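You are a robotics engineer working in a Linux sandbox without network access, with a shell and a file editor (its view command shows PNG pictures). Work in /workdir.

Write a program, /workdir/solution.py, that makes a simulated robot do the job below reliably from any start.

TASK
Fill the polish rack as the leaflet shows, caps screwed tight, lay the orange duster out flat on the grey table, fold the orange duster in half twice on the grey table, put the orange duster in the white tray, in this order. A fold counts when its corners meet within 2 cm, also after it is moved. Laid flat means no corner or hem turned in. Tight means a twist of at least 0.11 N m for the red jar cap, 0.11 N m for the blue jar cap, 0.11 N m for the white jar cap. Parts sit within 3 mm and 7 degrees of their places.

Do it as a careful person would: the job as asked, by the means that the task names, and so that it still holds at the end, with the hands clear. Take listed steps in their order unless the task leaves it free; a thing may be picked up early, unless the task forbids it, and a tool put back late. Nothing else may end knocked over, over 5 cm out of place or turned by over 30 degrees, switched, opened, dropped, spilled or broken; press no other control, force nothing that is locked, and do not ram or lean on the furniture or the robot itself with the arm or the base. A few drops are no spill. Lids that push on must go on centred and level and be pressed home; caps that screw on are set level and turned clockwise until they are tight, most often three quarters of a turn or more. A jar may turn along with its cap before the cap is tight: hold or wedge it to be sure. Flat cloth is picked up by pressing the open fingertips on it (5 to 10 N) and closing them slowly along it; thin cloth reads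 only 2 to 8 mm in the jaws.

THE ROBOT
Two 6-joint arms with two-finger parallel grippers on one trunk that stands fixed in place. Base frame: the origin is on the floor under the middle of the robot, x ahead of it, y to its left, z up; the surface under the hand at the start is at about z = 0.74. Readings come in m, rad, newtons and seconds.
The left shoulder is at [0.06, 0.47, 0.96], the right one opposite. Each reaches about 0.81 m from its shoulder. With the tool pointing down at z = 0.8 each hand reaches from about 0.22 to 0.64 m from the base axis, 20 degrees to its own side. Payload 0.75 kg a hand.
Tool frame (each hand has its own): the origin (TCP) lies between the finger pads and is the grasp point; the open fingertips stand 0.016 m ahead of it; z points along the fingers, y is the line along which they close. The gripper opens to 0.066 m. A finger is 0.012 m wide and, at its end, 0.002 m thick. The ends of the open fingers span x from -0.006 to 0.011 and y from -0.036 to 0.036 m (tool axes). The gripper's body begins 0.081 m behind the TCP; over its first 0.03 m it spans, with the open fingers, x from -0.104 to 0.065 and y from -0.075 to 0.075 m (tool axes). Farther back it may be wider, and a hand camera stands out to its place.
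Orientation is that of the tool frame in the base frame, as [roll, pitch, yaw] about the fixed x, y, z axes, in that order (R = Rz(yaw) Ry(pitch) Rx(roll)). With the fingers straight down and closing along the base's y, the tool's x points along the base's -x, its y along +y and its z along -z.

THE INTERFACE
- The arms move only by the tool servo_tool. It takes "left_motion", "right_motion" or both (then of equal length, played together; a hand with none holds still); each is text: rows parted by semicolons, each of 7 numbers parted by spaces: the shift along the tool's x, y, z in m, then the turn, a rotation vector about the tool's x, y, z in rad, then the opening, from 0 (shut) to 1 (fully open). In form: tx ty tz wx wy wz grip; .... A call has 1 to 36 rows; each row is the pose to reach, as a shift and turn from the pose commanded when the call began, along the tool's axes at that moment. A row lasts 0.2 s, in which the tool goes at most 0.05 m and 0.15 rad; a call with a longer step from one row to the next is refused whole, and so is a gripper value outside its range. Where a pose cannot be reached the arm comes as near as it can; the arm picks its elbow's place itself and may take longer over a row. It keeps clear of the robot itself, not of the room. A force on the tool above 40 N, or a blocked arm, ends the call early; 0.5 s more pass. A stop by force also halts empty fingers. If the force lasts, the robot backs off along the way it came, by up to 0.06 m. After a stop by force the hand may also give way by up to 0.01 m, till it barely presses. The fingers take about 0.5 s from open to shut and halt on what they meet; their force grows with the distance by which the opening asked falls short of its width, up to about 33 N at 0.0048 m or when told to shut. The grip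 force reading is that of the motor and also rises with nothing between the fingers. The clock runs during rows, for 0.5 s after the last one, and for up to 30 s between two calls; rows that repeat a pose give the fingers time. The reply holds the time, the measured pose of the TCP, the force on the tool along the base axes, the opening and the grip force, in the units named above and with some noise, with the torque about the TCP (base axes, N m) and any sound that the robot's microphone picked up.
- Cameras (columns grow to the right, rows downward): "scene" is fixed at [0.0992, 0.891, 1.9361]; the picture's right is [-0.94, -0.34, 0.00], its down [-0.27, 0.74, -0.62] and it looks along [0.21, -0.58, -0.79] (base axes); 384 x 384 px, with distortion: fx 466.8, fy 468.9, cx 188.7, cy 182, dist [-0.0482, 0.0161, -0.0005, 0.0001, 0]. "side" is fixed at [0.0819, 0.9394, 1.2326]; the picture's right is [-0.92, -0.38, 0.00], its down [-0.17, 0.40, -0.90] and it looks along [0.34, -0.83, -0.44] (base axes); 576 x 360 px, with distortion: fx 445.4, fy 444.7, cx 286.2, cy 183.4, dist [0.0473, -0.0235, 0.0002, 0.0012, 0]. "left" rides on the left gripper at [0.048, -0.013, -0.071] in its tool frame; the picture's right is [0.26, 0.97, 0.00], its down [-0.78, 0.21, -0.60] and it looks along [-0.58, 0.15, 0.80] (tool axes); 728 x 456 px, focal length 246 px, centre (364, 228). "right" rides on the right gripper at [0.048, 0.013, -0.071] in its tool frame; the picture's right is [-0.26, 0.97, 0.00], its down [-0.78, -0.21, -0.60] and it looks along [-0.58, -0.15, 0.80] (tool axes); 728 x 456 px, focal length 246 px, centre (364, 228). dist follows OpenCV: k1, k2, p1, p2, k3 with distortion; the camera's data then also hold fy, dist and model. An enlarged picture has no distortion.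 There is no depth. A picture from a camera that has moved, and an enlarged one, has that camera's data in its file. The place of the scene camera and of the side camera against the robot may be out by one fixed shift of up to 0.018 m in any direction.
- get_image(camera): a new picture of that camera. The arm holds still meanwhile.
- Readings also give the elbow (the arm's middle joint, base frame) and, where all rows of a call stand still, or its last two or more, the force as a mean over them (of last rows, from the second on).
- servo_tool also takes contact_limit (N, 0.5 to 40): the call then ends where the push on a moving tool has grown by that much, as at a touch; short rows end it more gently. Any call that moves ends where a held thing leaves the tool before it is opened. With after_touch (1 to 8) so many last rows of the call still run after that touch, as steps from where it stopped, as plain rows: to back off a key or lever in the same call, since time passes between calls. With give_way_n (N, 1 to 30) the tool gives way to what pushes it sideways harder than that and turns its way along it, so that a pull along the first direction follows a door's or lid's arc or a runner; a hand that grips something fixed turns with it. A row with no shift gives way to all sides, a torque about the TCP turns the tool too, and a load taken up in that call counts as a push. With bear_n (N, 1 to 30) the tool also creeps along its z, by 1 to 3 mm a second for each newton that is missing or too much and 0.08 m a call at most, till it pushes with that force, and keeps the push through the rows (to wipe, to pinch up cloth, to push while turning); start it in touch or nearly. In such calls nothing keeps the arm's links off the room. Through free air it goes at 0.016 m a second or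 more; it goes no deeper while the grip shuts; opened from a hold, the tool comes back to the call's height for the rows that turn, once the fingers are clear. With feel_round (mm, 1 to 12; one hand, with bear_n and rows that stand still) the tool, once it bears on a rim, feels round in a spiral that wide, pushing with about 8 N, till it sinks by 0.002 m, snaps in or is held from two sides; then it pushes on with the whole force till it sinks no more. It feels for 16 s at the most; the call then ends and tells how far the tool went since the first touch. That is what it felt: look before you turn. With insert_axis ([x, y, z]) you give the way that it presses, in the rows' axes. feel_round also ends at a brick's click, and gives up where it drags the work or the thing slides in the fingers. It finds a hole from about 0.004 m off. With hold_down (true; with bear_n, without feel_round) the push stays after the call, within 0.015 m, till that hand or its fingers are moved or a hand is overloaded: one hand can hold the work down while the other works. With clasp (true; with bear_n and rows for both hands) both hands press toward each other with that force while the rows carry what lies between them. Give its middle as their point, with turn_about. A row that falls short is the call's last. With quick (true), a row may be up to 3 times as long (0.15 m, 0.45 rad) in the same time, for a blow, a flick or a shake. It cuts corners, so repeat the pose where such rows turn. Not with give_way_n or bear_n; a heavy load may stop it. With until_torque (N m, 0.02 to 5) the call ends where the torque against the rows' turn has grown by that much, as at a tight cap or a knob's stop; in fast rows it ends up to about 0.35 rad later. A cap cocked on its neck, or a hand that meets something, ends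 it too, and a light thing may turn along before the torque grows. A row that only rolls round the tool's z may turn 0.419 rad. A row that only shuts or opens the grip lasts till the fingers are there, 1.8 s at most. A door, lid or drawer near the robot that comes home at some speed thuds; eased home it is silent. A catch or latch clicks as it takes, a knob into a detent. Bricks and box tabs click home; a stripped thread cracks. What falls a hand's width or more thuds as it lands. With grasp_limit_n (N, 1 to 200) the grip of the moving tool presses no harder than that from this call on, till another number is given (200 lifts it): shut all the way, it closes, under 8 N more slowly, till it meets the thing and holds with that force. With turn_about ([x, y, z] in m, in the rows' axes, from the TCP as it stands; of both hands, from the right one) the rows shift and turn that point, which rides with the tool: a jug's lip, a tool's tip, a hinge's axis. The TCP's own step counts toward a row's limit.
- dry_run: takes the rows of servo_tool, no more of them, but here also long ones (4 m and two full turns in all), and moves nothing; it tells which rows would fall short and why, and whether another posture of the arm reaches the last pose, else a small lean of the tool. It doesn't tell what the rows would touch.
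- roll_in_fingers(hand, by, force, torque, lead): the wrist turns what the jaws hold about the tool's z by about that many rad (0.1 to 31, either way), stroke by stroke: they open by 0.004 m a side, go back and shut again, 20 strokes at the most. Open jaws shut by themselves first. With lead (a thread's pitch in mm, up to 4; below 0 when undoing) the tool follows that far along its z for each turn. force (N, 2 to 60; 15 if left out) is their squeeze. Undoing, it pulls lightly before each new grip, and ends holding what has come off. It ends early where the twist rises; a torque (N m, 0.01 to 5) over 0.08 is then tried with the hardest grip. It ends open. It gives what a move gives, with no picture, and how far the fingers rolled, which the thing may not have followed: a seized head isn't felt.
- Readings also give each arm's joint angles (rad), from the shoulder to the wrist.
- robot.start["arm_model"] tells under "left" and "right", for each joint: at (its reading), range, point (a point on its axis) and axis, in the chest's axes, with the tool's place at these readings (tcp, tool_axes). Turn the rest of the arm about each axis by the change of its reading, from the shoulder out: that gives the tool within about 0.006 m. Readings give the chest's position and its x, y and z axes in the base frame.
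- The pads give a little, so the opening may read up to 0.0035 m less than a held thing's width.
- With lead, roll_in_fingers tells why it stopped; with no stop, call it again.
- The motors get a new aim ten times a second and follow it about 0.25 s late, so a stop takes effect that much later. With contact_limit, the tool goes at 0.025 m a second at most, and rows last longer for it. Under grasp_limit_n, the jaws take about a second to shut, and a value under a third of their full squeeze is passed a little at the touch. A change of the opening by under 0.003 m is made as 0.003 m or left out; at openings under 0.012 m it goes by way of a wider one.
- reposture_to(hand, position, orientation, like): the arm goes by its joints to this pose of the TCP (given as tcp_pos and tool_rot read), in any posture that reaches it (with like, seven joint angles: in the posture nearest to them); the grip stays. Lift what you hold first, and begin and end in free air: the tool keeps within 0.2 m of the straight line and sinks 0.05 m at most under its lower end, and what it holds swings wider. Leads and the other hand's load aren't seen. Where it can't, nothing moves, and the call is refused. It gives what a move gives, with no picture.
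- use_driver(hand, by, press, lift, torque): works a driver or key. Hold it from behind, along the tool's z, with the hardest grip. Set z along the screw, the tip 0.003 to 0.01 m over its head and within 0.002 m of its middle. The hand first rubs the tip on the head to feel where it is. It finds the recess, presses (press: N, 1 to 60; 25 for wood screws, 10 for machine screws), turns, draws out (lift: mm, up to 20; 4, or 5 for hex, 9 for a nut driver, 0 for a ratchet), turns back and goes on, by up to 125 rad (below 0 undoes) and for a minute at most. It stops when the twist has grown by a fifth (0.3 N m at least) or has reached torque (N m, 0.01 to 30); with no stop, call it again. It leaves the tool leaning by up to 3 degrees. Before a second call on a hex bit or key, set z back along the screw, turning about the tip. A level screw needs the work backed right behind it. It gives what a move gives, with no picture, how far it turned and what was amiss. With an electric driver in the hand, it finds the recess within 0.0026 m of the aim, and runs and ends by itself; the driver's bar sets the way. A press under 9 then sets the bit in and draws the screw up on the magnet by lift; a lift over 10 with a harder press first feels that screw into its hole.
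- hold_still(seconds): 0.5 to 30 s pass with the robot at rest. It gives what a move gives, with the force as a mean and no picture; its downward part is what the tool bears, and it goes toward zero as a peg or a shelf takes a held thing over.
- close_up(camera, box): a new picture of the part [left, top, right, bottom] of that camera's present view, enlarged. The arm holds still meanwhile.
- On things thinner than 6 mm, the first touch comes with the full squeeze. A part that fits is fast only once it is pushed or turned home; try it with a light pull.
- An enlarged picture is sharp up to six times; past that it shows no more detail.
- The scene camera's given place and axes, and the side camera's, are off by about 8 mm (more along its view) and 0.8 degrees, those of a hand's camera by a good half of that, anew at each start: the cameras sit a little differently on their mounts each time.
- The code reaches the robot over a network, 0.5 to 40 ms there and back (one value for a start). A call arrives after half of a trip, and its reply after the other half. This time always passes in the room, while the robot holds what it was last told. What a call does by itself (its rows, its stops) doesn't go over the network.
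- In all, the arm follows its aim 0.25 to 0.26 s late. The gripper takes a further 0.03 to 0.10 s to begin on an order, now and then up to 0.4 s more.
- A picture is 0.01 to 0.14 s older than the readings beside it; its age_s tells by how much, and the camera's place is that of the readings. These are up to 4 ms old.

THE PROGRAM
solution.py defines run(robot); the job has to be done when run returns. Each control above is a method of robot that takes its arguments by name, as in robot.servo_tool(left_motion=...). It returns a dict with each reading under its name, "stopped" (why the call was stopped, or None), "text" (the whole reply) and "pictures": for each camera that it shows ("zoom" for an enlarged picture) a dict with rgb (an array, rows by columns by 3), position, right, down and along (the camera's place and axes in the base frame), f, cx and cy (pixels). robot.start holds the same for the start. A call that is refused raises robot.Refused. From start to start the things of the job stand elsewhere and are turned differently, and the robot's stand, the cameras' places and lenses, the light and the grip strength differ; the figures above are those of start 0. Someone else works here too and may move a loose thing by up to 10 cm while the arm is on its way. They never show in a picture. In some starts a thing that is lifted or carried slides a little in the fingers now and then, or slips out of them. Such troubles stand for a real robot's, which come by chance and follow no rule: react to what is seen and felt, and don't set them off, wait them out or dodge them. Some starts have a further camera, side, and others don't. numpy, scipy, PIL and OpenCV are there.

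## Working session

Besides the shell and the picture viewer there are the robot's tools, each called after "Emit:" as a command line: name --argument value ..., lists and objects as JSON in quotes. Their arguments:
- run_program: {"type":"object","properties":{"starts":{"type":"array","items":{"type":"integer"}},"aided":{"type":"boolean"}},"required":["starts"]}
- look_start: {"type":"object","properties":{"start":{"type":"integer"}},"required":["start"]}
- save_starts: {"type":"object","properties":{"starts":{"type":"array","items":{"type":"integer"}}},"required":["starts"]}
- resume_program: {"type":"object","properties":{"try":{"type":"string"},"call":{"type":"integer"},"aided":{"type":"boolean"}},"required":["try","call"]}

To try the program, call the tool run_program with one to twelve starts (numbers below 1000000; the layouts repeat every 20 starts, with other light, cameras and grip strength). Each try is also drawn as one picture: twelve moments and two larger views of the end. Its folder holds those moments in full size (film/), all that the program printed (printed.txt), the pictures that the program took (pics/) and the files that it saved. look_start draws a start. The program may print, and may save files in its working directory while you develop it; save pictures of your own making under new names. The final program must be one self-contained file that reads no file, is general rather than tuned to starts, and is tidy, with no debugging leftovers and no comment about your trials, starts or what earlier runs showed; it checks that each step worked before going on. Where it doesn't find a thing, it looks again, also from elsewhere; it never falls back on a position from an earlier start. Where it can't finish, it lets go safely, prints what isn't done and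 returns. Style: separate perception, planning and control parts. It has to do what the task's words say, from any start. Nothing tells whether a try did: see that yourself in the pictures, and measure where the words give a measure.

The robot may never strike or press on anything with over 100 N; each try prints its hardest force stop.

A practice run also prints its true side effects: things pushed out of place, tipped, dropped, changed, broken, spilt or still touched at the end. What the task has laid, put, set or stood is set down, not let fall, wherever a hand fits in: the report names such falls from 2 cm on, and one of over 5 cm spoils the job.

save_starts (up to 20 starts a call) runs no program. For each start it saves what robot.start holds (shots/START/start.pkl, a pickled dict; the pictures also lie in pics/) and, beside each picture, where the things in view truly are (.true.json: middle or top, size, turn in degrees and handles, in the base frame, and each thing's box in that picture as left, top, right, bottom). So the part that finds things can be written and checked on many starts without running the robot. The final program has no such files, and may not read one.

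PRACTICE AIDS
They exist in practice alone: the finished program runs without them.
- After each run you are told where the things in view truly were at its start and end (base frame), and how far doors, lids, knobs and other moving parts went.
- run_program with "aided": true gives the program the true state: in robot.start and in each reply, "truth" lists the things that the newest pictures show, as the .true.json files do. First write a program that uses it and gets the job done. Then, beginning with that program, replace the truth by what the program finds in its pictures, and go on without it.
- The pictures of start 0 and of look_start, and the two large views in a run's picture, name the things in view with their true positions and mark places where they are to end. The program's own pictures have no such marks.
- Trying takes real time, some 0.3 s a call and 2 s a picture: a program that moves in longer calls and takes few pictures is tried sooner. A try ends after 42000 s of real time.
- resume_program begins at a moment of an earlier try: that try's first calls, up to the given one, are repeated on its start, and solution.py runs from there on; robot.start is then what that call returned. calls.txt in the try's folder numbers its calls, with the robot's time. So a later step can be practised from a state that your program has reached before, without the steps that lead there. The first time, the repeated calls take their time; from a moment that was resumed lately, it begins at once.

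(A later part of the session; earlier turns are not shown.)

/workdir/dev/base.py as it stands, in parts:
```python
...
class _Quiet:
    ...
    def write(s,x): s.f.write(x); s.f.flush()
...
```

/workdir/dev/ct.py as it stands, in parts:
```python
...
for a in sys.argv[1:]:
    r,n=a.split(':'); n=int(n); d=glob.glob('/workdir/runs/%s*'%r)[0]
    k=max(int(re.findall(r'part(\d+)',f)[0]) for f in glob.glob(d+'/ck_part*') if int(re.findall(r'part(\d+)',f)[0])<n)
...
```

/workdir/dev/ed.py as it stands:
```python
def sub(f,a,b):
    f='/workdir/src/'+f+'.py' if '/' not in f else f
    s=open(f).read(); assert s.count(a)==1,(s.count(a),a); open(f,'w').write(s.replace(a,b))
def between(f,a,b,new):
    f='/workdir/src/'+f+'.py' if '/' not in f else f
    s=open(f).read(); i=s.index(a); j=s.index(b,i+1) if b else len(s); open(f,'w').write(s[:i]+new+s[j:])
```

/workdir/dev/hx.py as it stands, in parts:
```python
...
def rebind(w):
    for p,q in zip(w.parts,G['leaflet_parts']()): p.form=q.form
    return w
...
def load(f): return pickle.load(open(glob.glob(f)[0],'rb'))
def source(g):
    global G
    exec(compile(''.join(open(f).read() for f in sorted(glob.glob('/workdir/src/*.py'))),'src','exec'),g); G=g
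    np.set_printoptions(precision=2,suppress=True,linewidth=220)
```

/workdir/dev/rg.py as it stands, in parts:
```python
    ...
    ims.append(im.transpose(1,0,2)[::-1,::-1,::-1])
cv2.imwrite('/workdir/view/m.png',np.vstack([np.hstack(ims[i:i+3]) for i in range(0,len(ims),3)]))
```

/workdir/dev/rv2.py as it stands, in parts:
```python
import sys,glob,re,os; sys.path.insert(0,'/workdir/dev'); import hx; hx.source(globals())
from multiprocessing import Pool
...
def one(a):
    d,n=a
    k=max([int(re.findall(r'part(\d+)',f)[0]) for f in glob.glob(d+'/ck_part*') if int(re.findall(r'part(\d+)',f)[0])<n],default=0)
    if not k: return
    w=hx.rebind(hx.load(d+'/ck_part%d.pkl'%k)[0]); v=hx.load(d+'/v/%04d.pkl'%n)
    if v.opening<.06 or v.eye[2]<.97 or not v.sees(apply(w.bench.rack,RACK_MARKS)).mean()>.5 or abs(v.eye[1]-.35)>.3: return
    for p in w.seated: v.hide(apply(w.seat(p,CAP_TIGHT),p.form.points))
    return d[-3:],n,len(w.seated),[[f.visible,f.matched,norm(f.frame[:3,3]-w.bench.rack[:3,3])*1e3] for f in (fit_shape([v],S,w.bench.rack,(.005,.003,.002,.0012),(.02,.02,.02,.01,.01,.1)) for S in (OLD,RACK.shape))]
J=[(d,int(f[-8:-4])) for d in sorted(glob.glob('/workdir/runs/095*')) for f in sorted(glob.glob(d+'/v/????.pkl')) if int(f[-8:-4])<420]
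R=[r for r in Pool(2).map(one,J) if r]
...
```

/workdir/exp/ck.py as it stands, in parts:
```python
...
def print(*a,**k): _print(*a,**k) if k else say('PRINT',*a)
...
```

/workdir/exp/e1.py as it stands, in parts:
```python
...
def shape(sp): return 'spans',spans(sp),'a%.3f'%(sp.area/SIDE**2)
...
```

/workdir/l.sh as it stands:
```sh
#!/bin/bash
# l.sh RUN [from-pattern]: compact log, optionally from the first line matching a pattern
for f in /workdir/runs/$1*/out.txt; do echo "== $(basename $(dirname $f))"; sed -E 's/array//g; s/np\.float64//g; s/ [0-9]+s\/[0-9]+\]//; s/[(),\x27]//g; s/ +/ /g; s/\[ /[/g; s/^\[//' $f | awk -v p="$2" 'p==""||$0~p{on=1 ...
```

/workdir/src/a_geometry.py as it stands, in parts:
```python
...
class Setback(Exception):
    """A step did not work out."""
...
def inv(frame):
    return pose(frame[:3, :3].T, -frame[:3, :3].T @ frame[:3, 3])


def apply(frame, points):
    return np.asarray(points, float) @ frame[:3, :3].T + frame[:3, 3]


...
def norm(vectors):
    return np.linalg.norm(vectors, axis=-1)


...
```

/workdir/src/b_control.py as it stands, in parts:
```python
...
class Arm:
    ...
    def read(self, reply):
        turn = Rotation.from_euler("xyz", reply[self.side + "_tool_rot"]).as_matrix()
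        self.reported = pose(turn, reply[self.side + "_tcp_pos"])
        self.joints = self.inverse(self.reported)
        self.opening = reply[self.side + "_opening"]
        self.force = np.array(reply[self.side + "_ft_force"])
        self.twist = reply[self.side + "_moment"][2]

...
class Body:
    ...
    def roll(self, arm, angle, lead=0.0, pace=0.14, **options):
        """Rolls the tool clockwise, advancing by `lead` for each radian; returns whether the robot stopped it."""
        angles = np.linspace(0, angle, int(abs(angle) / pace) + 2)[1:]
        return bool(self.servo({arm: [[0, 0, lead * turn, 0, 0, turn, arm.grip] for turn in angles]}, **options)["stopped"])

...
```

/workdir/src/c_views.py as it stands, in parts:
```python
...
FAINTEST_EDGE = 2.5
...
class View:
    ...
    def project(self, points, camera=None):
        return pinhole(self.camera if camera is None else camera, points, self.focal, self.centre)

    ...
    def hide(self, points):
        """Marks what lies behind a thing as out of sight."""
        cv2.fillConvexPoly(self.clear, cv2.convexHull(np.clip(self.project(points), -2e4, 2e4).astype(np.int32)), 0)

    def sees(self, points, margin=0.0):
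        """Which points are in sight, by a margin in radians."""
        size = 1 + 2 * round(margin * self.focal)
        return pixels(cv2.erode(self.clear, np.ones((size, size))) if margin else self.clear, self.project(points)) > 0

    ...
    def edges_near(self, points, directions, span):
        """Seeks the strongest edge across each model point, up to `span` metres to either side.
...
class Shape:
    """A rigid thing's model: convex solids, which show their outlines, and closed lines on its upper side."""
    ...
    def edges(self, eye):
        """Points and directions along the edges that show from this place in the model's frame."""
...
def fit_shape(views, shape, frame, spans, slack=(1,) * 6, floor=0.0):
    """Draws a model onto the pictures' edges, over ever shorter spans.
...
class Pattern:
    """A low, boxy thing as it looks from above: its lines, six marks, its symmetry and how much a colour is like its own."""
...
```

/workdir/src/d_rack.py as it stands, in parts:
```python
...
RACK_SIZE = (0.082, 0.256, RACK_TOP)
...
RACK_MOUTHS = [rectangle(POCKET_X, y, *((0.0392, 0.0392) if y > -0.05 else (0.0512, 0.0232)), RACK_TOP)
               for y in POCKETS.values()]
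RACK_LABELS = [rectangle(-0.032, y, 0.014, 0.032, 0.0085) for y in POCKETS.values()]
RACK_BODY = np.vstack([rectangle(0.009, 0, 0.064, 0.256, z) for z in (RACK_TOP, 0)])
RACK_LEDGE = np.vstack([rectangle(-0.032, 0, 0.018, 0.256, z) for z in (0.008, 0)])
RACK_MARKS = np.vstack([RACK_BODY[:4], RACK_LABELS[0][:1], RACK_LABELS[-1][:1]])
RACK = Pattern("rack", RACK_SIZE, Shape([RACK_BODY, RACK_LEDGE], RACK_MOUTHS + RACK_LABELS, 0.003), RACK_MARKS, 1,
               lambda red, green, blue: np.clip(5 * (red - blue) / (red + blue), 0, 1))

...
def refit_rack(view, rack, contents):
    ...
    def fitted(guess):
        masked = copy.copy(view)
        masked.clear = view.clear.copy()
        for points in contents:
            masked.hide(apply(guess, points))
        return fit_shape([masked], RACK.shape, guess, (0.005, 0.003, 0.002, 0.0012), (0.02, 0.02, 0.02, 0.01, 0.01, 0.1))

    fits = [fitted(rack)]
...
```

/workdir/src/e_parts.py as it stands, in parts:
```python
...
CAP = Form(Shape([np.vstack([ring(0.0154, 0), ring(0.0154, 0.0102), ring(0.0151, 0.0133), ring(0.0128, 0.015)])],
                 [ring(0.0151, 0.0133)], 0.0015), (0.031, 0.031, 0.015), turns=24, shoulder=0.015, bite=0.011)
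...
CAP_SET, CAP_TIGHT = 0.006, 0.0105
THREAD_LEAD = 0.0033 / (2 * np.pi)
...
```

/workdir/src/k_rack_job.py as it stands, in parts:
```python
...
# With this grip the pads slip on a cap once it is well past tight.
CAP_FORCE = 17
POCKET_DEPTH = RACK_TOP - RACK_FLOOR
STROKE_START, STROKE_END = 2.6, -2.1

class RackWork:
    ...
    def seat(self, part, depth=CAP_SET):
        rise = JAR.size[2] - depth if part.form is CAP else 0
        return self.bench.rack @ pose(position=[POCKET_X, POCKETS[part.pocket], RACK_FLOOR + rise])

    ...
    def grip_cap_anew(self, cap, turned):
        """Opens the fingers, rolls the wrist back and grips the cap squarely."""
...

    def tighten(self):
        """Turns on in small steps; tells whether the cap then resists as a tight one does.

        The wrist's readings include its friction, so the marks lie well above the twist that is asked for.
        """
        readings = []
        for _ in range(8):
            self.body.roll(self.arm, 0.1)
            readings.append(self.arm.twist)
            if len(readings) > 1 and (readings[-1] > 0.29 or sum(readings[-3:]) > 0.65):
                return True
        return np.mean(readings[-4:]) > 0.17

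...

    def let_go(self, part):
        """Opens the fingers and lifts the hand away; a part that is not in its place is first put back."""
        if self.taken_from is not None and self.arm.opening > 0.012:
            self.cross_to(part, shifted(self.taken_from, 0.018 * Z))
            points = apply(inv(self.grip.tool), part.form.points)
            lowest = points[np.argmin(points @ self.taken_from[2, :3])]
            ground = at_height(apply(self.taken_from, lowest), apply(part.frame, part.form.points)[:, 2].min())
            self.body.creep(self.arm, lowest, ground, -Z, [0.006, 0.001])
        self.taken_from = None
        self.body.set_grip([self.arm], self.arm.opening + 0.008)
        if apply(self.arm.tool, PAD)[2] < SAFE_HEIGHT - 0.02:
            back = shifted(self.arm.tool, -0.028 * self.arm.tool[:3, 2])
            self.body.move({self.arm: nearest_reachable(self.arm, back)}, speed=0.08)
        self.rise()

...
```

```bash
cd /workdir && ./l.sh 097 | cut -c1-330 | tail -40
```

```text
== 097_start501
301 start tw 0.1 op 29.0 [-4.8 -0.3 0.6] gf 15.9 q5 -0.79 [-0.8 -0.7 -8. ] [0. -2. 24.] yaw 14.0 tilt 3 jar [0.536 0.33 0.784] -2.0 3
303 False tw 0.23 op 29.0 [-0.1 0.7 3. ] gf 15.8 q5 -2.09 [-0.2 1. -8.8] [0. 0. 23.] yaw -60.0 tilt 1 jar [0.535 0.331 0.784] -3.0 1
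305 0 tw 0.28 op 29.3 [-2.8 0.4 0.8] gf 16.6 q5 -2.18 [0.1 1.5 -8.8] [0. 0. 23.] yaw -62.0 tilt 1 jar [0.535 0.331 0.784] -4.0 1
307 1 tw 0.09 op 29.0 [-3.9 1.7 0.3] gf 15.5 q5 -2.29 [0.6 2.1 -8.6] [-1. -1. 23.] yaw -61.0 tilt 2 jar [0.535 0.331 0.784] -3.0 2
309 2 tw 0.13 op 28.3 [-3.6 0.7 0.4] gf 15.2 q5 -2.39 [1.2 2.1 -8.4] [-1. -1. 23.] yaw -61.0 tilt 3 jar [0.534 0.331 0.784] -3.0 3
311 3 tw 0.24 op 28.1 [-1.4 2. -0.2] gf 14.9 q5 -2.48 [1.7 2.5 -8.3] [-2. 0. 23.] yaw -61.0 tilt 4 jar [0.534 0.331 0.784] -3.0 4
313 4 tw 0.06 op 23.4 [-1.1 2.4 -0.4] gf 16.3 q5 -2.59 [2.5 2.5 -8. ] [-3. 0. 23.] yaw -60.0 tilt 9 jar [0.532 0.331 0.785] -1.0 9
314 call servo_tool {} stopped in row 1 left hand: the held thing left the tool; the commanded pose is now the measured one []
315 5 tw -0.03 op 0.0 [-0.8 -0.2 -1.4] gf 26.0 q5 -2.7 [3.6 -0.5 -7.5] [-4. 0. 22.] yaw -62.0 tilt 10 jar [0.526 0.33 0.786] -3.0 10
317 6 tw 0.0 op 0.0 [3.6 -0.4 -0.8] gf 25.8 q5 -2.79 [3.9 -0.5 -7.4] [-4. 0. 23.] yaw -61.0 tilt 10 jar [0.526 0.33 0.785] -3.0 10
319 7 tw 0.02 op 0.0 [4.3 -0.9 0.6] gf 26.0 q5 -2.89 [4.4 -0.4 -7.3] [-4. 1. 23.] yaw -62.0 tilt 9 jar [0.526 0.33 0.785] -3.0 9
```

```bash
cd /workdir; grep -h "screw_tight" runs/*/out.txt | sed -E 's/np\.float64//g; s/[(),]//g; s/^\[[^]]*\] screw_tight //' | sed -E 's/(^| |\[)1\.[0-9]+ /\1/g; s/ 0\.1 (-?[0-9])/ s\1/g' | tail -60 | cut -c1-150
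```

```text
546.4
562.5
543.5
552.2
546.6
552.4
[0.06 s0.04 0.08 0.05 0.19 s0.23 s0.25 s0.34]
[0.0 0.59 0.02 0.03 0.05 0.07 0.04 -0.03 'STOP' s0.23 s0.3]
[0.04 0.69 0.05 0.04 0.03 0.03 0.02 0.02 'STOP' s0.26 s0.29 s0.15]
[0.12 0.01 0.07 0.06 0.06 0.29 s0.17 s0.19 s0.33]
[0.09 0.71 0.06 0.09 0.05 0.03 0.03 -0.04 'STOP' s0.42 s0.43]
[0.04 0.83 -0.01 0.03 0.02 0.05 0.05 -0.05 'STOP' s0.24 s0.33]
[0.02 0.44 0.04 0.09 0.06 0.09 -0.01 -0.01 'STOP' s0.18 s0.39]
[-0.02 0.54 0.0 0.08 0.04 0.07 0.08 -0.04 'STOP' s0.29 s0.31]
[0.05 0.65 0.02 0.07 0.06 -0.02 0.04 -0.07 'STOP' s0.22 s0.26 s0.15 s0.35]
[0.04 0.03 0.03 0.02 0.03 -0.03 'STOP' s0.26 s0.15 s0.28]
[0.1 0.05 0.01 0.03 0.02 -0.03 'STOP' s0.26 s0.3]
[0.03 0.75 0.02 0.01 0.03 0.0 0.05 -0.13 'STOP' s0.39 s0.41]
[-0.01 0.44 0.05 0.01 0.0 0.04 0.01 -0.04 'STOP' s0.26 s0.39]
[0.04 0.57 0.01 0.05 0.08 0.03 0.04 -0.02 'STOP' s0.24 s0.21 s0.16 s0.07 s0.25 s0.38]
[0.08 -0.01 0.06 0.0 0.06 0.02 'STOP' s0.05 s0.18 s0.2 s0.28]
[0.06 0.6 0.11 0.03 0.03 -0.04 0.04 -0.05 'STOP' s0.22 s0.22 s0.26]
[0.04 0.74 s0.08 0.06 0.03 s0.02 'STOP' s0.39 s0.37]
[0.07 0.82 0.05 0.09 0.05 0.02 0.02 -0.04 'STOP' s0.25 s0.25 s0.3]
[]
```

```bash
cd /workdir && python - <<'E'
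exec(open('dev/ed.py').read())
s=open('src/k_rack_job.py').read()
a=s.index('    def tighten(self):'); b=s.index('    def let_go(self, part):')
s=s[:a]+'''    def tighten(self, friction):
        """Turns on in small steps; tells whether the cap resists, twice over, with well more than the twist asked for."""
        twists = [self.arm.twist - friction]
        while len(twists) < 7 and abs(self.arm.opening - CAP.size[0]) < 0.003:
            self.body.roll(self.arm, 0.1)
            twists.append(self.arm.twist - friction)
            if np.mean(sorted(twists)[-2:]) > TIGHT_TWIST + 0.08:
                return True
        return np.median(twists) > TIGHT_TWIST + 0.02

    def screw_tight(self, cap, held_true):
        """Turns the cap stroke by stroke until it is tight."""
        turned, idle_twists = 0.0, [0.05]
        while turned < 20:
            if not held_true or self.arm.joints[5] < STROKE_END + 0.3:
                self.grip_cap_anew(cap, turned)
            start, friction = self.arm.joints[5], max(0.04, np.median(idle_twists))
            stopped = self.body.roll(self.arm, min(start - STROKE_END, 1.7), THREAD_LEAD, 0.14 if turned < 7 else 0.08, until_torque=0.12)
            if abs(self.arm.opening - CAP.size[0]) > 0.004:
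                raise Setback(f"the fingers slipped off the {cap.name}")
            held_true = not stopped and self.arm.twist < friction + 0.09
            if held_true:
                idle_twists.append(self.arm.twist)
            elif self.tighten(friction):
                return
            turned += start - self.arm.joints[5]
        raise Setback(f"the {cap.name} does not get tight")

'''+s[b:]
s=s.replace('''CAP_FORCE = 17
''','''CAP_FORCE = 17
TIGHT_TWIST = 0.11
''')
open('src/k_rack_job.py','w').write(s)
E
cat > dev/ro.py <<'E'
import sys,glob,re; sys.path.insert(0,'/workdir/dev'); import hx; hx.source(globals())
ims=[]
for a in sys.argv[1:]:
    r,n=a.split(':'); n=int(n); d=glob.glob('/workdir/runs/%s*'%r)[0]
    k=max(int(re.findall(r'part(\d+)',f)[0]) for f in glob.glob(d+'/ck_part*') if int(re.findall(r'part(\d+)',f)[0])<n)
    w=hx.rebind(hx.load(d+'/ck_part%d.pkl'%k)[0]); n=max(int(f[-8:-4]) for f in glob.glob(d+'/v/????.pkl') if int(f[-8:-4])<=n); m=hx.load(d+'/v/%04d.pkl'%n)
    for p in w.seated: m.hide(apply(w.seat(p,CAP_TIGHT),p.form.points))
    f=fit_shape([m],RACK.shape,w.bench.rack,(.005,.003,.002,.0012),(.02,.02,.02,.01,.01,.1)); print(a,round(f.visible,2),round(f.matched,2),m.focal)
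    P,Dr=RACK.shape.edges(apply(inv(f.frame),m.eye)); pl,nm,st=m.edges_near(apply(f.frame,P),Dr@f.frame[:3,:3].T,.0012); px=m.project(apply(f.frame,P)); seen=m.sees(apply(f.frame,P))
    c=(px.min(0)+px.max(0))/2; k=min(540/np.ptp(px[:,0]),380/np.ptp(px[:,1])); M=np.array([[k,0,280-k*(c[0]-.5)],[0,k,200-k*(c[1]-.5)]])
    im=cv2.warpAffine(np.clip(m.rgb*1.2,0,255).astype(np.uint8)[...,::-1],M,(560,400),flags=cv2.INTER_CUBIC)
    for p,q,s,e in zip(px,pl,st,seen):
        if e: cv2.circle(im,tuple(int(x) for x in (p-c)*k+[280,200]),1,(0,255,0) if s>FAINTEST_EDGE and norm(p-q)<.7 else (0,0,255),-1)
    ims.append(im)
cv2.imwrite('/workdir/view/m.png',np.hstack(ims))
E
python dev/ro.py 095_start501:253 095_start501:251 095_start501:36
```

```text
095_start501:253 0.69 0.54 284.2
095_start501:251 0.67 0.42 339.2
095_start501:36 1.0 0.49 341.2
```

View /workdir/view/m.png

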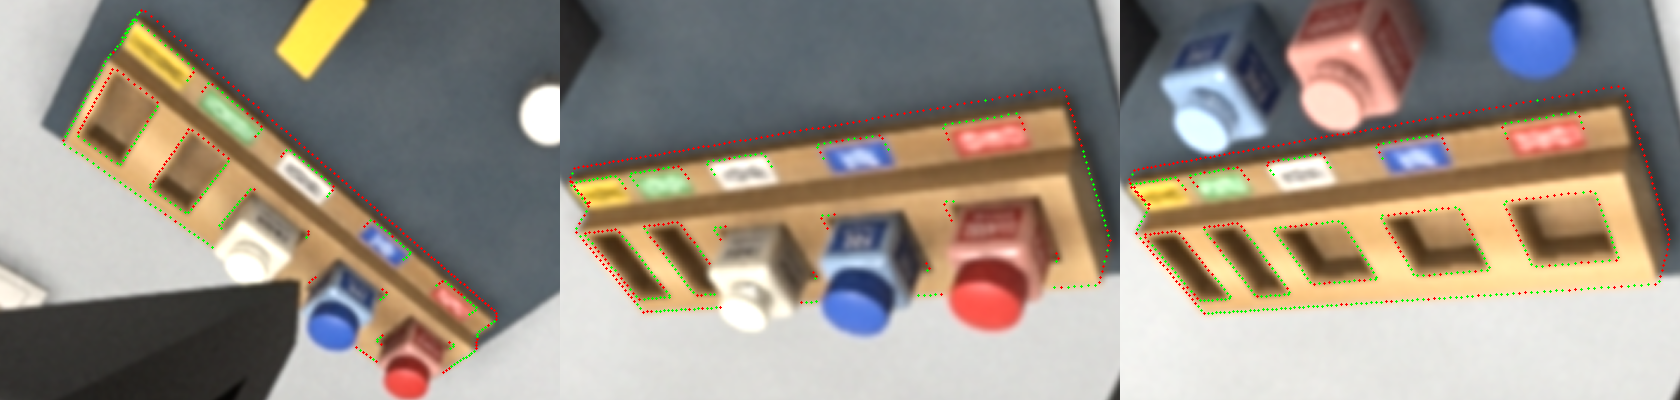

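```bash
cd /workdir && python - <<'E'
exec(open('dev/ed.py').read())
sub('src/d_rack.py','''RACK = Pattern("rack", RACK_SIZE, Shape([RACK_BODY, RACK_LEDGE], RACK_MOUTHS + RACK_LABELS, 0.003), RACK_MARKS, 1,
''','''# Where its sides are in shade the rack's upper edges stand out against the mat, elsewhere its whole outline does.
RACK_SHAPES = [Shape([], [RACK_BODY[:4], *RACK_MOUTHS, *RACK_LABELS], 0.003),
               Shape([RACK_BODY, RACK_LEDGE], RACK_MOUTHS + RACK_LABELS, 0.003)]
RACK = Pattern("rack", RACK_SIZE, RACK_SHAPES[0], RACK_MARKS, 1,
''')
sub('src/d_rack.py','''        return fit_shape([masked], RACK.shape, guess, (0.005, 0.003, 0.002, 0.0012), (0.02, 0.02, 0.02, 0.01, 0.01, 0.1))
''','''        return max((fit_shape([masked], shape, guess, (0.005, 0.003, 0.002, 0.0012), (0.02, 0.02, 0.02, 0.01, 0.01, 0.1))
                    for shape in RACK_SHAPES), key=lambda fit: fit.matched)
''')
E
cat src/l_cloth_job.py
```

```text
RIDGE_E, ALONG, INNER, WIDTH2, TILT2, SHORT, ASIDE, END_Z, END_LEAN, TOW_H, SKEW, DEPTH2, WIDTH1, DEPTH1 = 0.002, 0.05, 0.044, 0.054, 0.12, 0.048, 0.002, 0.022, 0.6, 0.055, 0.4, 0.005, 0.044, 0.005
MAT_SIZE = (0.27, 0.29, MAT - TABLE)
# The hands' way when they lay the duster down, as distance to go and height: its lower hem is dragged out first.
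DRAW = [(0.275, 0.235), (0.235, 0.215), (0.19, 0.19), (0.15, 0.15), (0.11, 0.11), (0.075, 0.075), (0.04, 0.04), (0.0, 0.016)]
# The same for the duster that hangs from its middle line, with the hands' lean.
DRAW_DOUBLED = [(0.2, 0.146, 0.21), (0.16, 0.124, 0.32), (0.11, 0.096, 0.42), (0.07, 0.071, 0.56), (0.035, 0.043, 0.7), (0.0, 0.016, 0.7)]


class DusterWork:
    """Lays the duster out flat between the mat and the dish, folds it twice and puts it in the tray."""

    def __init__(self, bench):
        self.bench, self.body = bench, bench.body
        self.left, self.right = self.arms = bench.body.arms
        self.mat = self.edge = self.front = self.homes = self.trail = None

    def boxes(self):
        placed = [(self.bench.rack, RACK_SIZE), (self.bench.rack @ pose(position=POCKET_X * X), (0.046, 0.245, 0.068)),
                  (self.mat, MAT_SIZE), (self.bench.dish, DISH.size), (self.bench.tray, TRAY.size)]
        return [box for box in placed if box[0] is not None]

    def zone(self):
        return along_outline(rectangle(self.front[0] + SIDE / 2, self.front[1], 0.32, 0.3, TABLE), 0.05)[0]

    def free_corner(self):
        """Where the table's near edge meets the line of the mat's right edge."""
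        for side, aside in itertools.product((None, X, -Y), (0.23, 0.3)):
            start = at_height(self.bench.rack[:3, 3], TABLE) - [0.13, aside - 0.04, 0]
            view = self.bench.view_of(self.left, start + rectangle(-0.06, 0.02, 0.24, 0.2, 0), side)
            runs = [bare_run(view, start, direction) for direction in (-X, Y)]
            if None not in runs and 0.05 < runs[0] < 0.3 and runs[1] < aside - 0.04:
                return start + [-runs[0], runs[1], 0]
        raise Setback("the free part of the table was not found")

    def slide(self, pattern, frame, goal):
        """Takes the dish or the tray by its right wall and slides it to a goal; returns where it then stands."""
        for _ in range(3):
            ahead = heading(wrap(bearing(frame[:3, 0]), 2 * np.pi / pattern.turns))
            turn = wrap(bearing(goal[:3, 0]) - bearing(ahead), 2 * np.pi / pattern.turns)
            if norm((goal - frame)[:2, 3]) < 0.018 and abs(turn) < 0.09:
                break
            motion = pose(rot(turn * Z), at_height(goal[:3, 3] - rot(turn * Z) @ frame[:3, 3], 0))
            inward = np.cross(Z, ahead)
            inner = at_height(frame[:3, 3] - (pattern.size[1] / 2 - 0.018) * inward - 0.06 * ahead, TABLE + 0.011)
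            options = pinch_stances(self.right, inner, inward, 0, 0.032, [], turn)
            hold = min(options, key=lambda option: option[0] + 9 * (not usable(self.right, motion @ option[1], [])))[1]
            self.hover({self.right: hold}, 0.06, 0.032)
            self.body.move({self.right: hold}, speed=0.06, rest=1)
            self.body.set_grip([self.right], 0, grasp_limit_n=25)
            self.body.move({self.right: shifted(hold, 0.004 * Z)}, speed=0.03, pressing=True)
            self.body.move({self.right: shifted(motion @ hold, 0.004 * Z)}, speed=0.06, turn_rate=0.25, pressing=True)
            self.body.move({self.right: motion @ hold}, speed=0.03, rest=1, pressing=True)
            self.body.set_grip([self.right], 0.024)
            self.withdraw({self.right: UPRIGHT})
            frame = self.bench.locate(pattern, goal[:3, 3])
        return frame

    def make_room(self):
        """Finds the place for the duster, and slides the dish aside if that is too narrow."""
        self.edge, mat_side = self.free_corner()[:2]
        self.mat = pose(position=[self.edge + 0.21, mat_side + MAT_SIZE[1] / 2, TABLE])
        self.bench.dish = self.bench.locate(DISH, self.bench.dish[:3, 3])
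        self.bench.tray = self.bench.locate(TRAY, [self.edge + 0.39, mat_side - 0.52, TABLE])
        self.homes = self.bench.dish, self.bench.tray
        left_side = min(mat_side, 0.23)
        x, y = self.bench.dish[:2, 3]
        if apply(self.bench.dish, DISH.box())[:, 1].max() > left_side - 0.375:
            aside = pose(position=[min(x, self.edge + 0.135), left_side - 0.4 - DISH.size[1] / 2, TABLE])
            self.bench.dish = self.slide(DISH, self.bench.dish, aside)
        y = left_side - 0.2
        farthest = min(arm.shoulder[0] + np.sqrt(0.67 ** 2 - (abs(y - arm.shoulder[1]) - SIDE / 2) ** 2) for arm in self.arms)
        self.front = np.array([max(self.edge + 0.03, min(0.33, farthest - SIDE)), y, TABLE])

    def put_back(self):
        """Slides the tray and the dish to where they stood."""
        dish, tray = self.homes
        self.bench.tray = self.slide(TRAY, self.bench.locate(TRAY, self.bench.tray[:3, 3]), tray)
        self.bench.dish = self.slide(DISH, self.bench.locate(DISH, self.bench.dish[:3, 3]), dish)
        if max(norm((frame - home)[:2, 3]) for frame, home in zip((self.bench.dish, self.bench.tray), self.homes)) > 0.04:
            raise Setback("the dish or the tray is not back in its place")

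    def survey(self, points=None, z=TABLE + THICKNESS):
        """The duster's outline, from views of both hands, until all of it has been seen."""
        points, views = self.zone() if points is None else points, []
        for arm in [self.right, self.left] * 3:
            if norm((np.mean(points, axis=0) - arm.shoulder)[:2]) < 0.78:
                views.append(self.bench.view_of(arm, points))
            spread = Spread(views, z) if views else None
            if spread is None or spread.area < 0.1 * SIDE ** 2:
                points = along_outline(rectangle(self.front[0] + 0.2, 0.25 * arm.sense, 0.4, 0.5, TABLE), 0.06)[0]
            elif len(views) > 1 and not len(spread.unseen):
                return spread
            else:
                points = np.vstack([spread.unseen[::3], spread.outline[::100 if len(spread.unseen) else 20]])
        if spread.area < 0.1 * SIDE ** 2:
            raise Setback("the duster was not found")
        return spread

    def glide(self, ways, **options):
        """Takes the fingertips through waypoints, each a point with a yaw and the lean that is wished there."""
        paths = {arm: [] for arm in ways}
        for waypoints in zip(*ways.values()):
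            options_now = {arm: stances(arm, *waypoint, self.boxes(), 60 if len(ways) > 1 else 1)
                           for arm, waypoint in zip(ways, waypoints)}
            for arm, frame in cheapest(options_now)[0].items():
                paths[arm].append(frame)
        for _ in range(3):
            stopped = self.body.follow(paths, **options)
            if not stopped:
                return
            if "left the tool" not in stopped:
                break
            self.check_hold(ways)
            passed = np.argmin([norm(frame[:3, 3] - arm.tool[:3, 3]) for frame in paths[arm]])
            paths = {arm: frames[passed:] for arm, frames in paths.items()}
        raise Setback("a move with the duster was cut short")

    def withdraw(self, aways):
        """Takes the hands up and a little to the side."""
        self.glide({arm: [(tip_of(arm.tool) + step, yaw_of(arm.tool), lean_of(arm.tool))
                          for step in (0.015 * away + 0.02 * Z, 0.025 * away + 0.08 * Z)] for arm, away in aways.items()}, speed=0.12)

    def hover(self, goals, height=0.06, opening=FULL_OPENING):
        others = {arm: parking(arm) for arm in self.arms if arm not in goals}
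        self.body.move({arm: shifted(frame, height * Z) for arm, frame in goals.items()} | others, grip=opening / FULL_OPENING)

    def pinch(self, goals, width, depth, thickest, roll=0.0):
        """Presses the open fingertips down and closes them slowly along the cloth."""
        goals = {arm: shifted(frame, (TABLE - apply(frame, [[0, y, FINGERTIP] for y in (-width / 2, width / 2)])[:, 2].min()) * Z)
                 for arm, frame in goals.items()}
        self.body.move({arm: shifted(frame, 0.03 * Z) for arm, frame in goals.items()}, speed=0.1, grip=width / FULL_OPENING)
        self.body.move({arm: shifted(frame, 0.012 * Z) for arm, frame in goals.items()}, speed=0.08, rest=1)
        for arm, frame in goals.items():
            self.body.line_up(arm, FINGERTIP * Z, tip_of(frame), -Z, 0.0015)
        self.body.move({arm: shifted(frame, -depth * Z) for arm, frame in goals.items()}, speed=0.05, rest=1, pressing=True)
        gaps = [*np.arange(width - 0.008, 0.012, -0.008), 0, 0]
        closing = [[0, 0, 0, 0, 0, roll * min(1, (width - gap) / (width - 0.018)), gap / FULL_OPENING] for gap in gaps]
        if self.body.servo({arm: closing for arm in goals}, grasp_limit_n=FULL_FORCE)["stopped"]:
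            self.body.set_grip(list(goals), 0)
        self.check_hold(goals, thickest)

    def check_hold(self, arms, thickest=0.03):
        for arm in arms:
            if not 0.0012 < arm.opening < thickest:
                raise Setback(f"the {arm.side} hand has no good hold of the duster")

    def let_go(self):
        """Lowers what the hands hold onto the table, opens them and lifts them clear."""
        holding = [arm for arm in self.arms if arm.grip == 0 and arm.opening > 0.0012 and tip_of(arm.tool)[2] > TABLE + 0.05]
        with contextlib.suppress(Setback):
            if holding:
                self.glide({arm: [(within_reach(arm, at_height(tip_of(arm.tool), TABLE + 0.045)), yaw_of(arm.tool), lean_of(arm.tool))]
                            for arm in holding}, speed=0.1)
        self.body.set_grip(self.arms, 0.045)
        for arm in self.arms:
            with contextlib.suppress(Setback):
                if tip_of(arm.tool)[2] < TABLE + 0.08:
                    self.withdraw({arm: -0.5 * arm.sense * Y})

    def draw_out(self, arm):
        """Lifts the duster by the hand that holds it, and lays it down in a line that runs away from the robot."""
        yaw = yaw_of(arm.tool)

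        def over(x, z):
            return within_reach(arm, self.front + [x + 0.01, arm.sense * (0.08 - 0.55 * x), z]), yaw, UPRIGHT

        self.glide({arm: [(at_height(tip_of(arm.tool), TABLE + height), yaw, UPRIGHT) for height in (0.2, 0.38)]})
        self.check_hold([arm])
        self.glide({arm: [over(0.03, 0.38)]}, rest=2)
        self.glide({arm: [over(*step) for step in ((0.05, 0.3), (0.1, 0.22), (0.15, 0.14), (0.21, 0.07), (0.26, 0.035))]}, speed=0.15)
        self.body.set_grip([arm], 0.035)
        self.withdraw({arm: UPRIGHT})

    def take_from(self, box, attempt):
        """Takes the duster out of the dish or the tray, if it lies there; later attempts reach deeper, nearer its middle."""
        heap = Spread([self.bench.view_of(self.right, apply(box, DISH.box(0.04)))], TABLE + 0.03)
        if heap.area < 0.05 * SIDE ** 2 or np.abs(apply(inv(box), heap.centre)[:2]).max() > 0.11:
            return False
        outward = heap.outline[np.argmax(norm(heap.outline - heap.centre))] - heap.centre
        local = np.clip(apply(inv(box), heap.centre + 0.4 * 0.6 ** attempt * outward), -0.062, 0.062)
        tip = at_height(apply(box, local), TABLE + max(0.005, 0.011 - 0.003 * attempt))
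        goals = cheapest({self.right: pinch_stances(self.right, tip, np.cross(outward, Z), 0.8, 0, self.boxes()[:2])})[0]
        self.hover(goals, 0.09, 0.05)
        self.body.move(goals, speed=0.06, pressing=True)
        self.body.set_grip([self.right], 0, 4, grasp_limit_n=FULL_FORCE)
        self.check_hold(goals)
        self.draw_out(self.right)
        return True

    def take_by_one_hand(self, spread):
        """Pinches the likeliest corner in reach, or else the duster's middle, and draws the duster out from there."""
        indices, likeness = spread.tips()
        handles = [spread.handle(index, True) for index in indices[np.argsort(-likeness)][:3]] + [(at_height(spread.centre, TABLE), Y, 1.5)]
        for handle in handles:
            arm = min(self.arms, key=lambda arm: norm(arm.shoulder - handle[0]))
            try:
                goals = cheapest({arm: pinch_stances(arm, *handle, PINCH_WIDTH, self.boxes(), 0, (0, 0.15))})[0]
            except Setback:
                continue
            self.hover(goals)
            self.pinch(goals, PINCH_WIDTH, 0.005, 0.04)
            return self.draw_out(arm)
        raise Setback("the duster lies out of reach")

    def lay_by_hem(self, goals, length, offset):
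        """Lifts the duster by a hem in both hands, lets it hang out, and draws it onto the table toward the robot."""
        self.hover(goals)
        self.pinch(goals, PINCH_WIDTH, 0.005, 0.014)
        tips, yaws = {arm: tip_of(arm.tool) for arm in goals}, {arm: yaw_of(arm.tool) for arm in goals}
        span, middle = tips[self.left] - tips[self.right], sum(tips.values()) / 2
        turn, height = wrap(np.pi / 2 - bearing(span)), 0.29 if abs(offset) < 0.01 else 0.33
        twists = {arm: wrap(np.pi / 2 - yaws[arm] - turn, np.pi) + 0.2 * arm.sense for arm in goals}

        def waypoint(arm, centre, share=1.0, landing=0.0):
            gap = norm(span) + min(1, 3 * share) * max(0, length - norm(span))
            toward = arm.sense * heading(bearing(span) + share * turn)
            lean = (0.35 * share + 4 * max(0, 0.21 - gap)) * toward
            return (centre - gap / 2 * toward, yaws[arm] + share * turn + (share + landing) / 2 * twists[arm],
                    lean + landing * (0.65 * heading(0.2 * arm.sense) - 0.35 * toward))

        end = self.front + [0.014, offset, 0]
        run = min(within_reach(arm, waypoint(arm, end + [0.3, 0, height])[0])[0] for arm in goals) - end[0]
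        top = end + [run, 0, height]
        lift = [(middle + (top - middle) * [share ** 2, share ** 2, np.sin(share * np.pi / 2)], share) for share in np.arange(1, 8) / 7]
        self.glide({arm: [waypoint(arm, *step) for step in lift] for arm in goals}, speed=0.15, rest=3)
        self.check_hold(goals)
        draw = [(end + [x * run / 0.3, 0, z], 1, min(1, 1.15 - 4 * x)) for x, z in DRAW]
        self.glide({arm: [waypoint(arm, *step) for step in draw] for arm in goals}, speed=0.12)
        self.open_on_table({arm: -heading(0.2 * arm.sense) for arm in goals})

    def open_on_table(self, aways):
        """Opens the hands that have laid a hem down, and draws them back over it."""
        self.body.move({arm: shifted(arm.tool, 0.004 * Z) for arm in aways}, speed=0.02, grip=0.035 / FULL_OPENING, rest=2)
        self.withdraw(aways)

    def lies_ready(self, spread):
        """Whether the duster lies flat on the bare table, and near enough to its place for both hands."""
        return (spread.is_rectangle(SIDE, SIDE, 0.011) and abs(bearing(spread.axis(X))) < 0.4
                and clearance(spread.outline, self.boxes()) > 0.004 and spread.outline[:, 0].min() > self.edge
                and norm((spread.centre - self.front - SIDE / 2 * X)[:2]) < 0.055)

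    def spread_out(self):
        """Takes the duster from where it is and lays it out again and again, until it is flat."""
        boxes, takes, failed = [self.bench.dish], 0, False
        for attempt in range(20):
            try:
                if boxes and self.take_from(boxes[0], takes):
                    takes = 0
                boxes = []
                spread = self.survey()
                if self.lies_ready(spread):
                    return spread
                boxes = [box for box in (self.bench.dish, self.bench.tray) if np.abs(apply(inv(box), spread.centre)[:2]).max() < 0.1]
                plan = not boxes and not failed and plan_hem_pinch(self.arms, spread, self.boxes())
                if plan:
                    self.lay_by_hem(*plan)
                elif not boxes:
                    self.take_by_one_hand(spread)
                failed = False
            except Setback as setback:
                print(f"Trying again, as {setback}.")
                takes, failed = takes + bool(boxes), not failed
                self.let_go()
        raise Setback("the duster would not lie flat")

    def fold_once(self, spread):
        """Pinches up the middle line with both hands, so that the halves hang side by side, and lays them down."""
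        far_left, far_right, near_left, near_right = corners = spread.corners()
        leftward = unit(far_left + near_left - far_right - near_right)
        away = np.cross(leftward, Z)
        closing = rot(-SKEW * Z) @ away
        middle, turn = at_height(corners.mean(axis=0) + RIDGE_E * away, TABLE), -bearing(away)
        goals = cheapest({arm: pinch_stances(arm, middle - 0.105 * arm.sense * leftward + WIDTH1 / 2 * closing, closing, 0,
                                             WIDTH1, self.boxes(), turn) for arm in self.arms})[0]
        self.hover(goals)
        self.pinch(goals, WIDTH1, DEPTH1, 0.012, -SKEW)
        tips, yaws = {arm: tip_of(arm.tool) for arm in goals}, {arm: yaw_of(arm.tool) for arm in goals}
        span, end = norm(tips[self.left] - tips[self.right]), np.array([max(0.315, self.edge + 0.025), self.front[1] + 0.028, TABLE])

        def waypoint(arm, x, z, lean):
            return within_reach(arm, end + [x, -arm.sense * span / 2, z]), yaws[arm] + turn, lean * X + 0.3 * arm.sense * Y

        self.glide({arm: [(at_height(tips[arm], TABLE + z), yaws[arm], lean_of(arm.tool)) for z in (0.06, 0.15)] for arm in goals}, speed=0.1)
        self.check_hold(goals)
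        self.glide({arm: [waypoint(arm, 0.2, 0.16, 0.21)] for arm in goals}, speed=0.12, rest=2)
        self.glide({arm: [waypoint(arm, *step) for step in DRAW_DOUBLED] for arm in goals}, speed=0.1)
        self.open_on_table({arm: -X for arm in goals})
        strip = self.survey(along_outline(rectangle(end[0] + SIDE / 4, end[1], 0.18, 0.3, TABLE), 0.05)[0], TABLE + 2 * THICKNESS)
        if not strip.is_rectangle(0.131, SIDE, 0.016):
            raise Setback("the first fold is not true")
        return strip

    def far_left_corner(self, expected):
        """The far left corner of the folded duster and the way its far hem runs, as the left hand sees them."""
        around = expected + rectangle(-0.06, -0.02, 0.2, 0.14, 0)
        for side in (Y, None):
            self.body.move({self.left: vantage(self.left, around, side)}, grip=1, rest=1)
            end = Spread([self.body.look(self.left)], TABLE + 0.007).left_end(expected)
            if end is not None:
                self.body.move({self.left: parking(self.left)})
                return end
        raise Setback("the left end of the duster is not where it was")

    def fold_twice(self, strip):
        """Pinches the right end, draws the duster toward that arm's side, and takes this end over to the other one."""
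        arm, (far_left, far_right, near_left, near_right) = self.right, strip.corners()
        way = unit(far_left + near_left - far_right - near_right)
        hem = strip.edge(far_right + ALONG * np.cross(Z, way), way)
        goals = cheapest({arm: pinch_stances(arm, at_height(hem + INNER * way, TABLE), way, 0, WIDTH2, self.boxes(), 0,
                                             (TILT2, 0.3, 0.2))})[0]
        self.hover(goals)
        self.pinch(goals, WIDTH2, DEPTH2, 0.013)
        tip, yaw, lean = tip_of(arm.tool), yaw_of(arm.tool), lean_of(arm.tool)
        room = strip.centre[1] - apply(self.bench.dish, DISH.box())[:, 1].max()
        back = np.clip(room - 0.065, 0, 0.16) * way
        self.glide({arm: [(tip + step, yaw, lean) for step in (0.04 * Z, 0.065 * Z - 0.4 * back, 0.08 * Z - back + 0.03 * way)]}, speed=0.1, rest=1)
        self.check_hold(goals)
        corner, onward = self.far_left_corner(far_left - back)
        start, end = tip - back, at_height(corner + (ALONG + ASIDE) * np.cross(Z, onward) - SHORT * onward, TABLE + END_Z)
        turn = wrap(bearing(onward) - bearing(way))

        def waypoint(share):
            rise = 0.1 * (np.sin(np.pi * share) if share < 0.5 else 2 * np.sqrt(share * (1 - share)))
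            return start + share * (end - start) + rise * Z, yaw + share * turn, (1 - share) * lean - share * END_LEAN * onward

        self.glide({arm: [waypoint(share) for share in (0.3, 0.45, 0.6, 0.7, 0.8, 0.9, 0.96)]}, speed=0.11)
        self.check_hold(goals)
        self.glide({arm: [waypoint(1)]}, speed=0.06)
        self.open_on_table({arm: onward})
        self.trail = np.cross(onward, Z)
        return self.survey_stack(corner - SIDE / 4 * (onward + self.trail))

    def shove(self, stack, turn, place):
        """Presses the open fingertips lightly on the folded duster, turns it and slides it to a place."""
        arm, start, end = self.right, at_height(stack.centre, TABLE + 0.011), at_height(place, TABLE + 0.011)
        way = [(start + share ** 2 * (end - start), arm.bearing_to(end) - turn * max(0, 1 - 1.8 * share), UPRIGHT) for share in np.linspace(0, 1, 8)]
        goals = cheapest({arm: stances(arm, *way[0], self.boxes(), 1)})[0]
        self.hover(goals, 0.05, 0.05)
        self.body.move({arm: shifted(goals[arm], 0.013 * Z)}, speed=0.08, rest=1)
        self.body.move(goals, speed=0.03, rest=1, pressing=True)
        self.glide({arm: way[1:]}, speed=0.08, pressing=True)
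        self.withdraw({arm: UPRIGHT})

    def tow(self, stack):
        """Lifts the duster by the crease of its first fold and draws it over the tray's left wall, so that it never hangs."""
        arm, tray = self.right, self.bench.tray
        crease = stack.edge(stack.centre - SIDE / 4 * self.trail, self.trail)
        goals = cheapest({arm: pinch_stances(arm, at_height(crease + 0.039 * self.trail, TABLE + 0.02), self.trail, 0, 0.05,
                                             self.boxes(), 0, (0.7, 0.6, 0.5))})[0]
        self.hover(goals)
        self.pinch(goals, 0.05, 0.002, 0.02)
        tip, yaw = at_height(tip_of(arm.tool), TABLE), yaw_of(arm.tool)
        ahead = heading(wrap(bearing(tray[:3, 0]), np.pi / 2))
        back = np.cross(Z, ahead)
        lane, turn = at_height(tray[:3, 3] - 0.015 * ahead, TABLE), wrap(bearing(back) - bearing(self.trail))
        steps = [(0.107, TOW_H), (0.05, TOW_H), (0.0, TOW_H - 0.008), (-0.045, 0.038), (-0.065, 0.03)]
        way = [(lane + y * back + z * Z, yaw + turn, 0.7 * back) for y, z in steps if y < (tip - lane) @ back]
        self.glide({arm: [(tip + 0.04 * Z, yaw, 0.7 * self.trail), *way]}, speed=0.08)
        self.check_hold(goals)
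        self.open_on_table({arm: -back})
        self.trail = back

    def survey_stack(self, place, z=TABLE):
        stack = self.survey(along_outline(rectangle(*place[:2], 0.2, 0.2, z), 0.04)[0], z + 3 * THICKNESS)
        self.trail = stack.axis(self.trail)
        if not stack.is_rectangle(0.13, 0.13, 0.022):
            raise Setback("the folded duster is not square")
        return stack

    def put_away(self, stack):
        dish_far = apply(self.bench.dish, DISH.box())[:, 0].max()
        near = pose(rot(-0.1 * Z), [dish_far + 0.132, self.bench.dish[1, 3], TABLE])
        self.bench.tray = self.slide(TRAY, self.bench.locate(TRAY, self.bench.tray[:3, 3]), near)
        place = self.bench.tray[:3, 3] + [-0.04, 0.265, 0]
        place[0] = min(place[0], self.right.shoulder[0] + np.sqrt(0.645 ** 2 - (place[1] - self.right.shoulder[1]) ** 2))
        for _ in range(4):
            turn, off = wrap(np.pi / 2 - 0.1 - bearing(self.trail)), norm((stack.centre - place)[:2])
            if abs(turn) < 0.2 and off < 0.02:
                break
            self.shove(stack, turn, place)
            trail, self.trail = self.trail, rot(turn * Z) @ self.trail
            stack = self.survey_stack(place)
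            if off > 0.1 and norm((stack.centre - place)[:2]) > 0.8 * off:
                self.trail = stack.axis(trail)
        self.tow(stack)
        self.bench.tray = self.bench.locate(TRAY, self.bench.tray[:3, 3])
        stack = self.survey_stack(self.bench.tray[:3, 3], TABLE + 0.004)
        if np.abs(apply(inv(self.bench.tray), stack.outline)[:, :2]).max() > TRAY.size[0] / 2 - 0.003:
            raise Setback("the duster is not within the tray's walls")

    def fold_and_put_away(self):
        """Does the three steps in their order, and begins anew with laying out whenever one of them goes wrong."""
        for _ in range(6):
            spread = self.spread_out()
            try:
                return self.put_away(self.fold_twice(self.fold_once(spread)))
            except Setback as setback:
                print(f"Laying the duster out again, as {setback}.")
                self.let_go()
        raise Setback("the duster would not stay folded")

    def finish(self):
        self.make_room()
        try:
            self.fold_and_put_away()
        finally:
            self.let_go()
            self.put_back()
```

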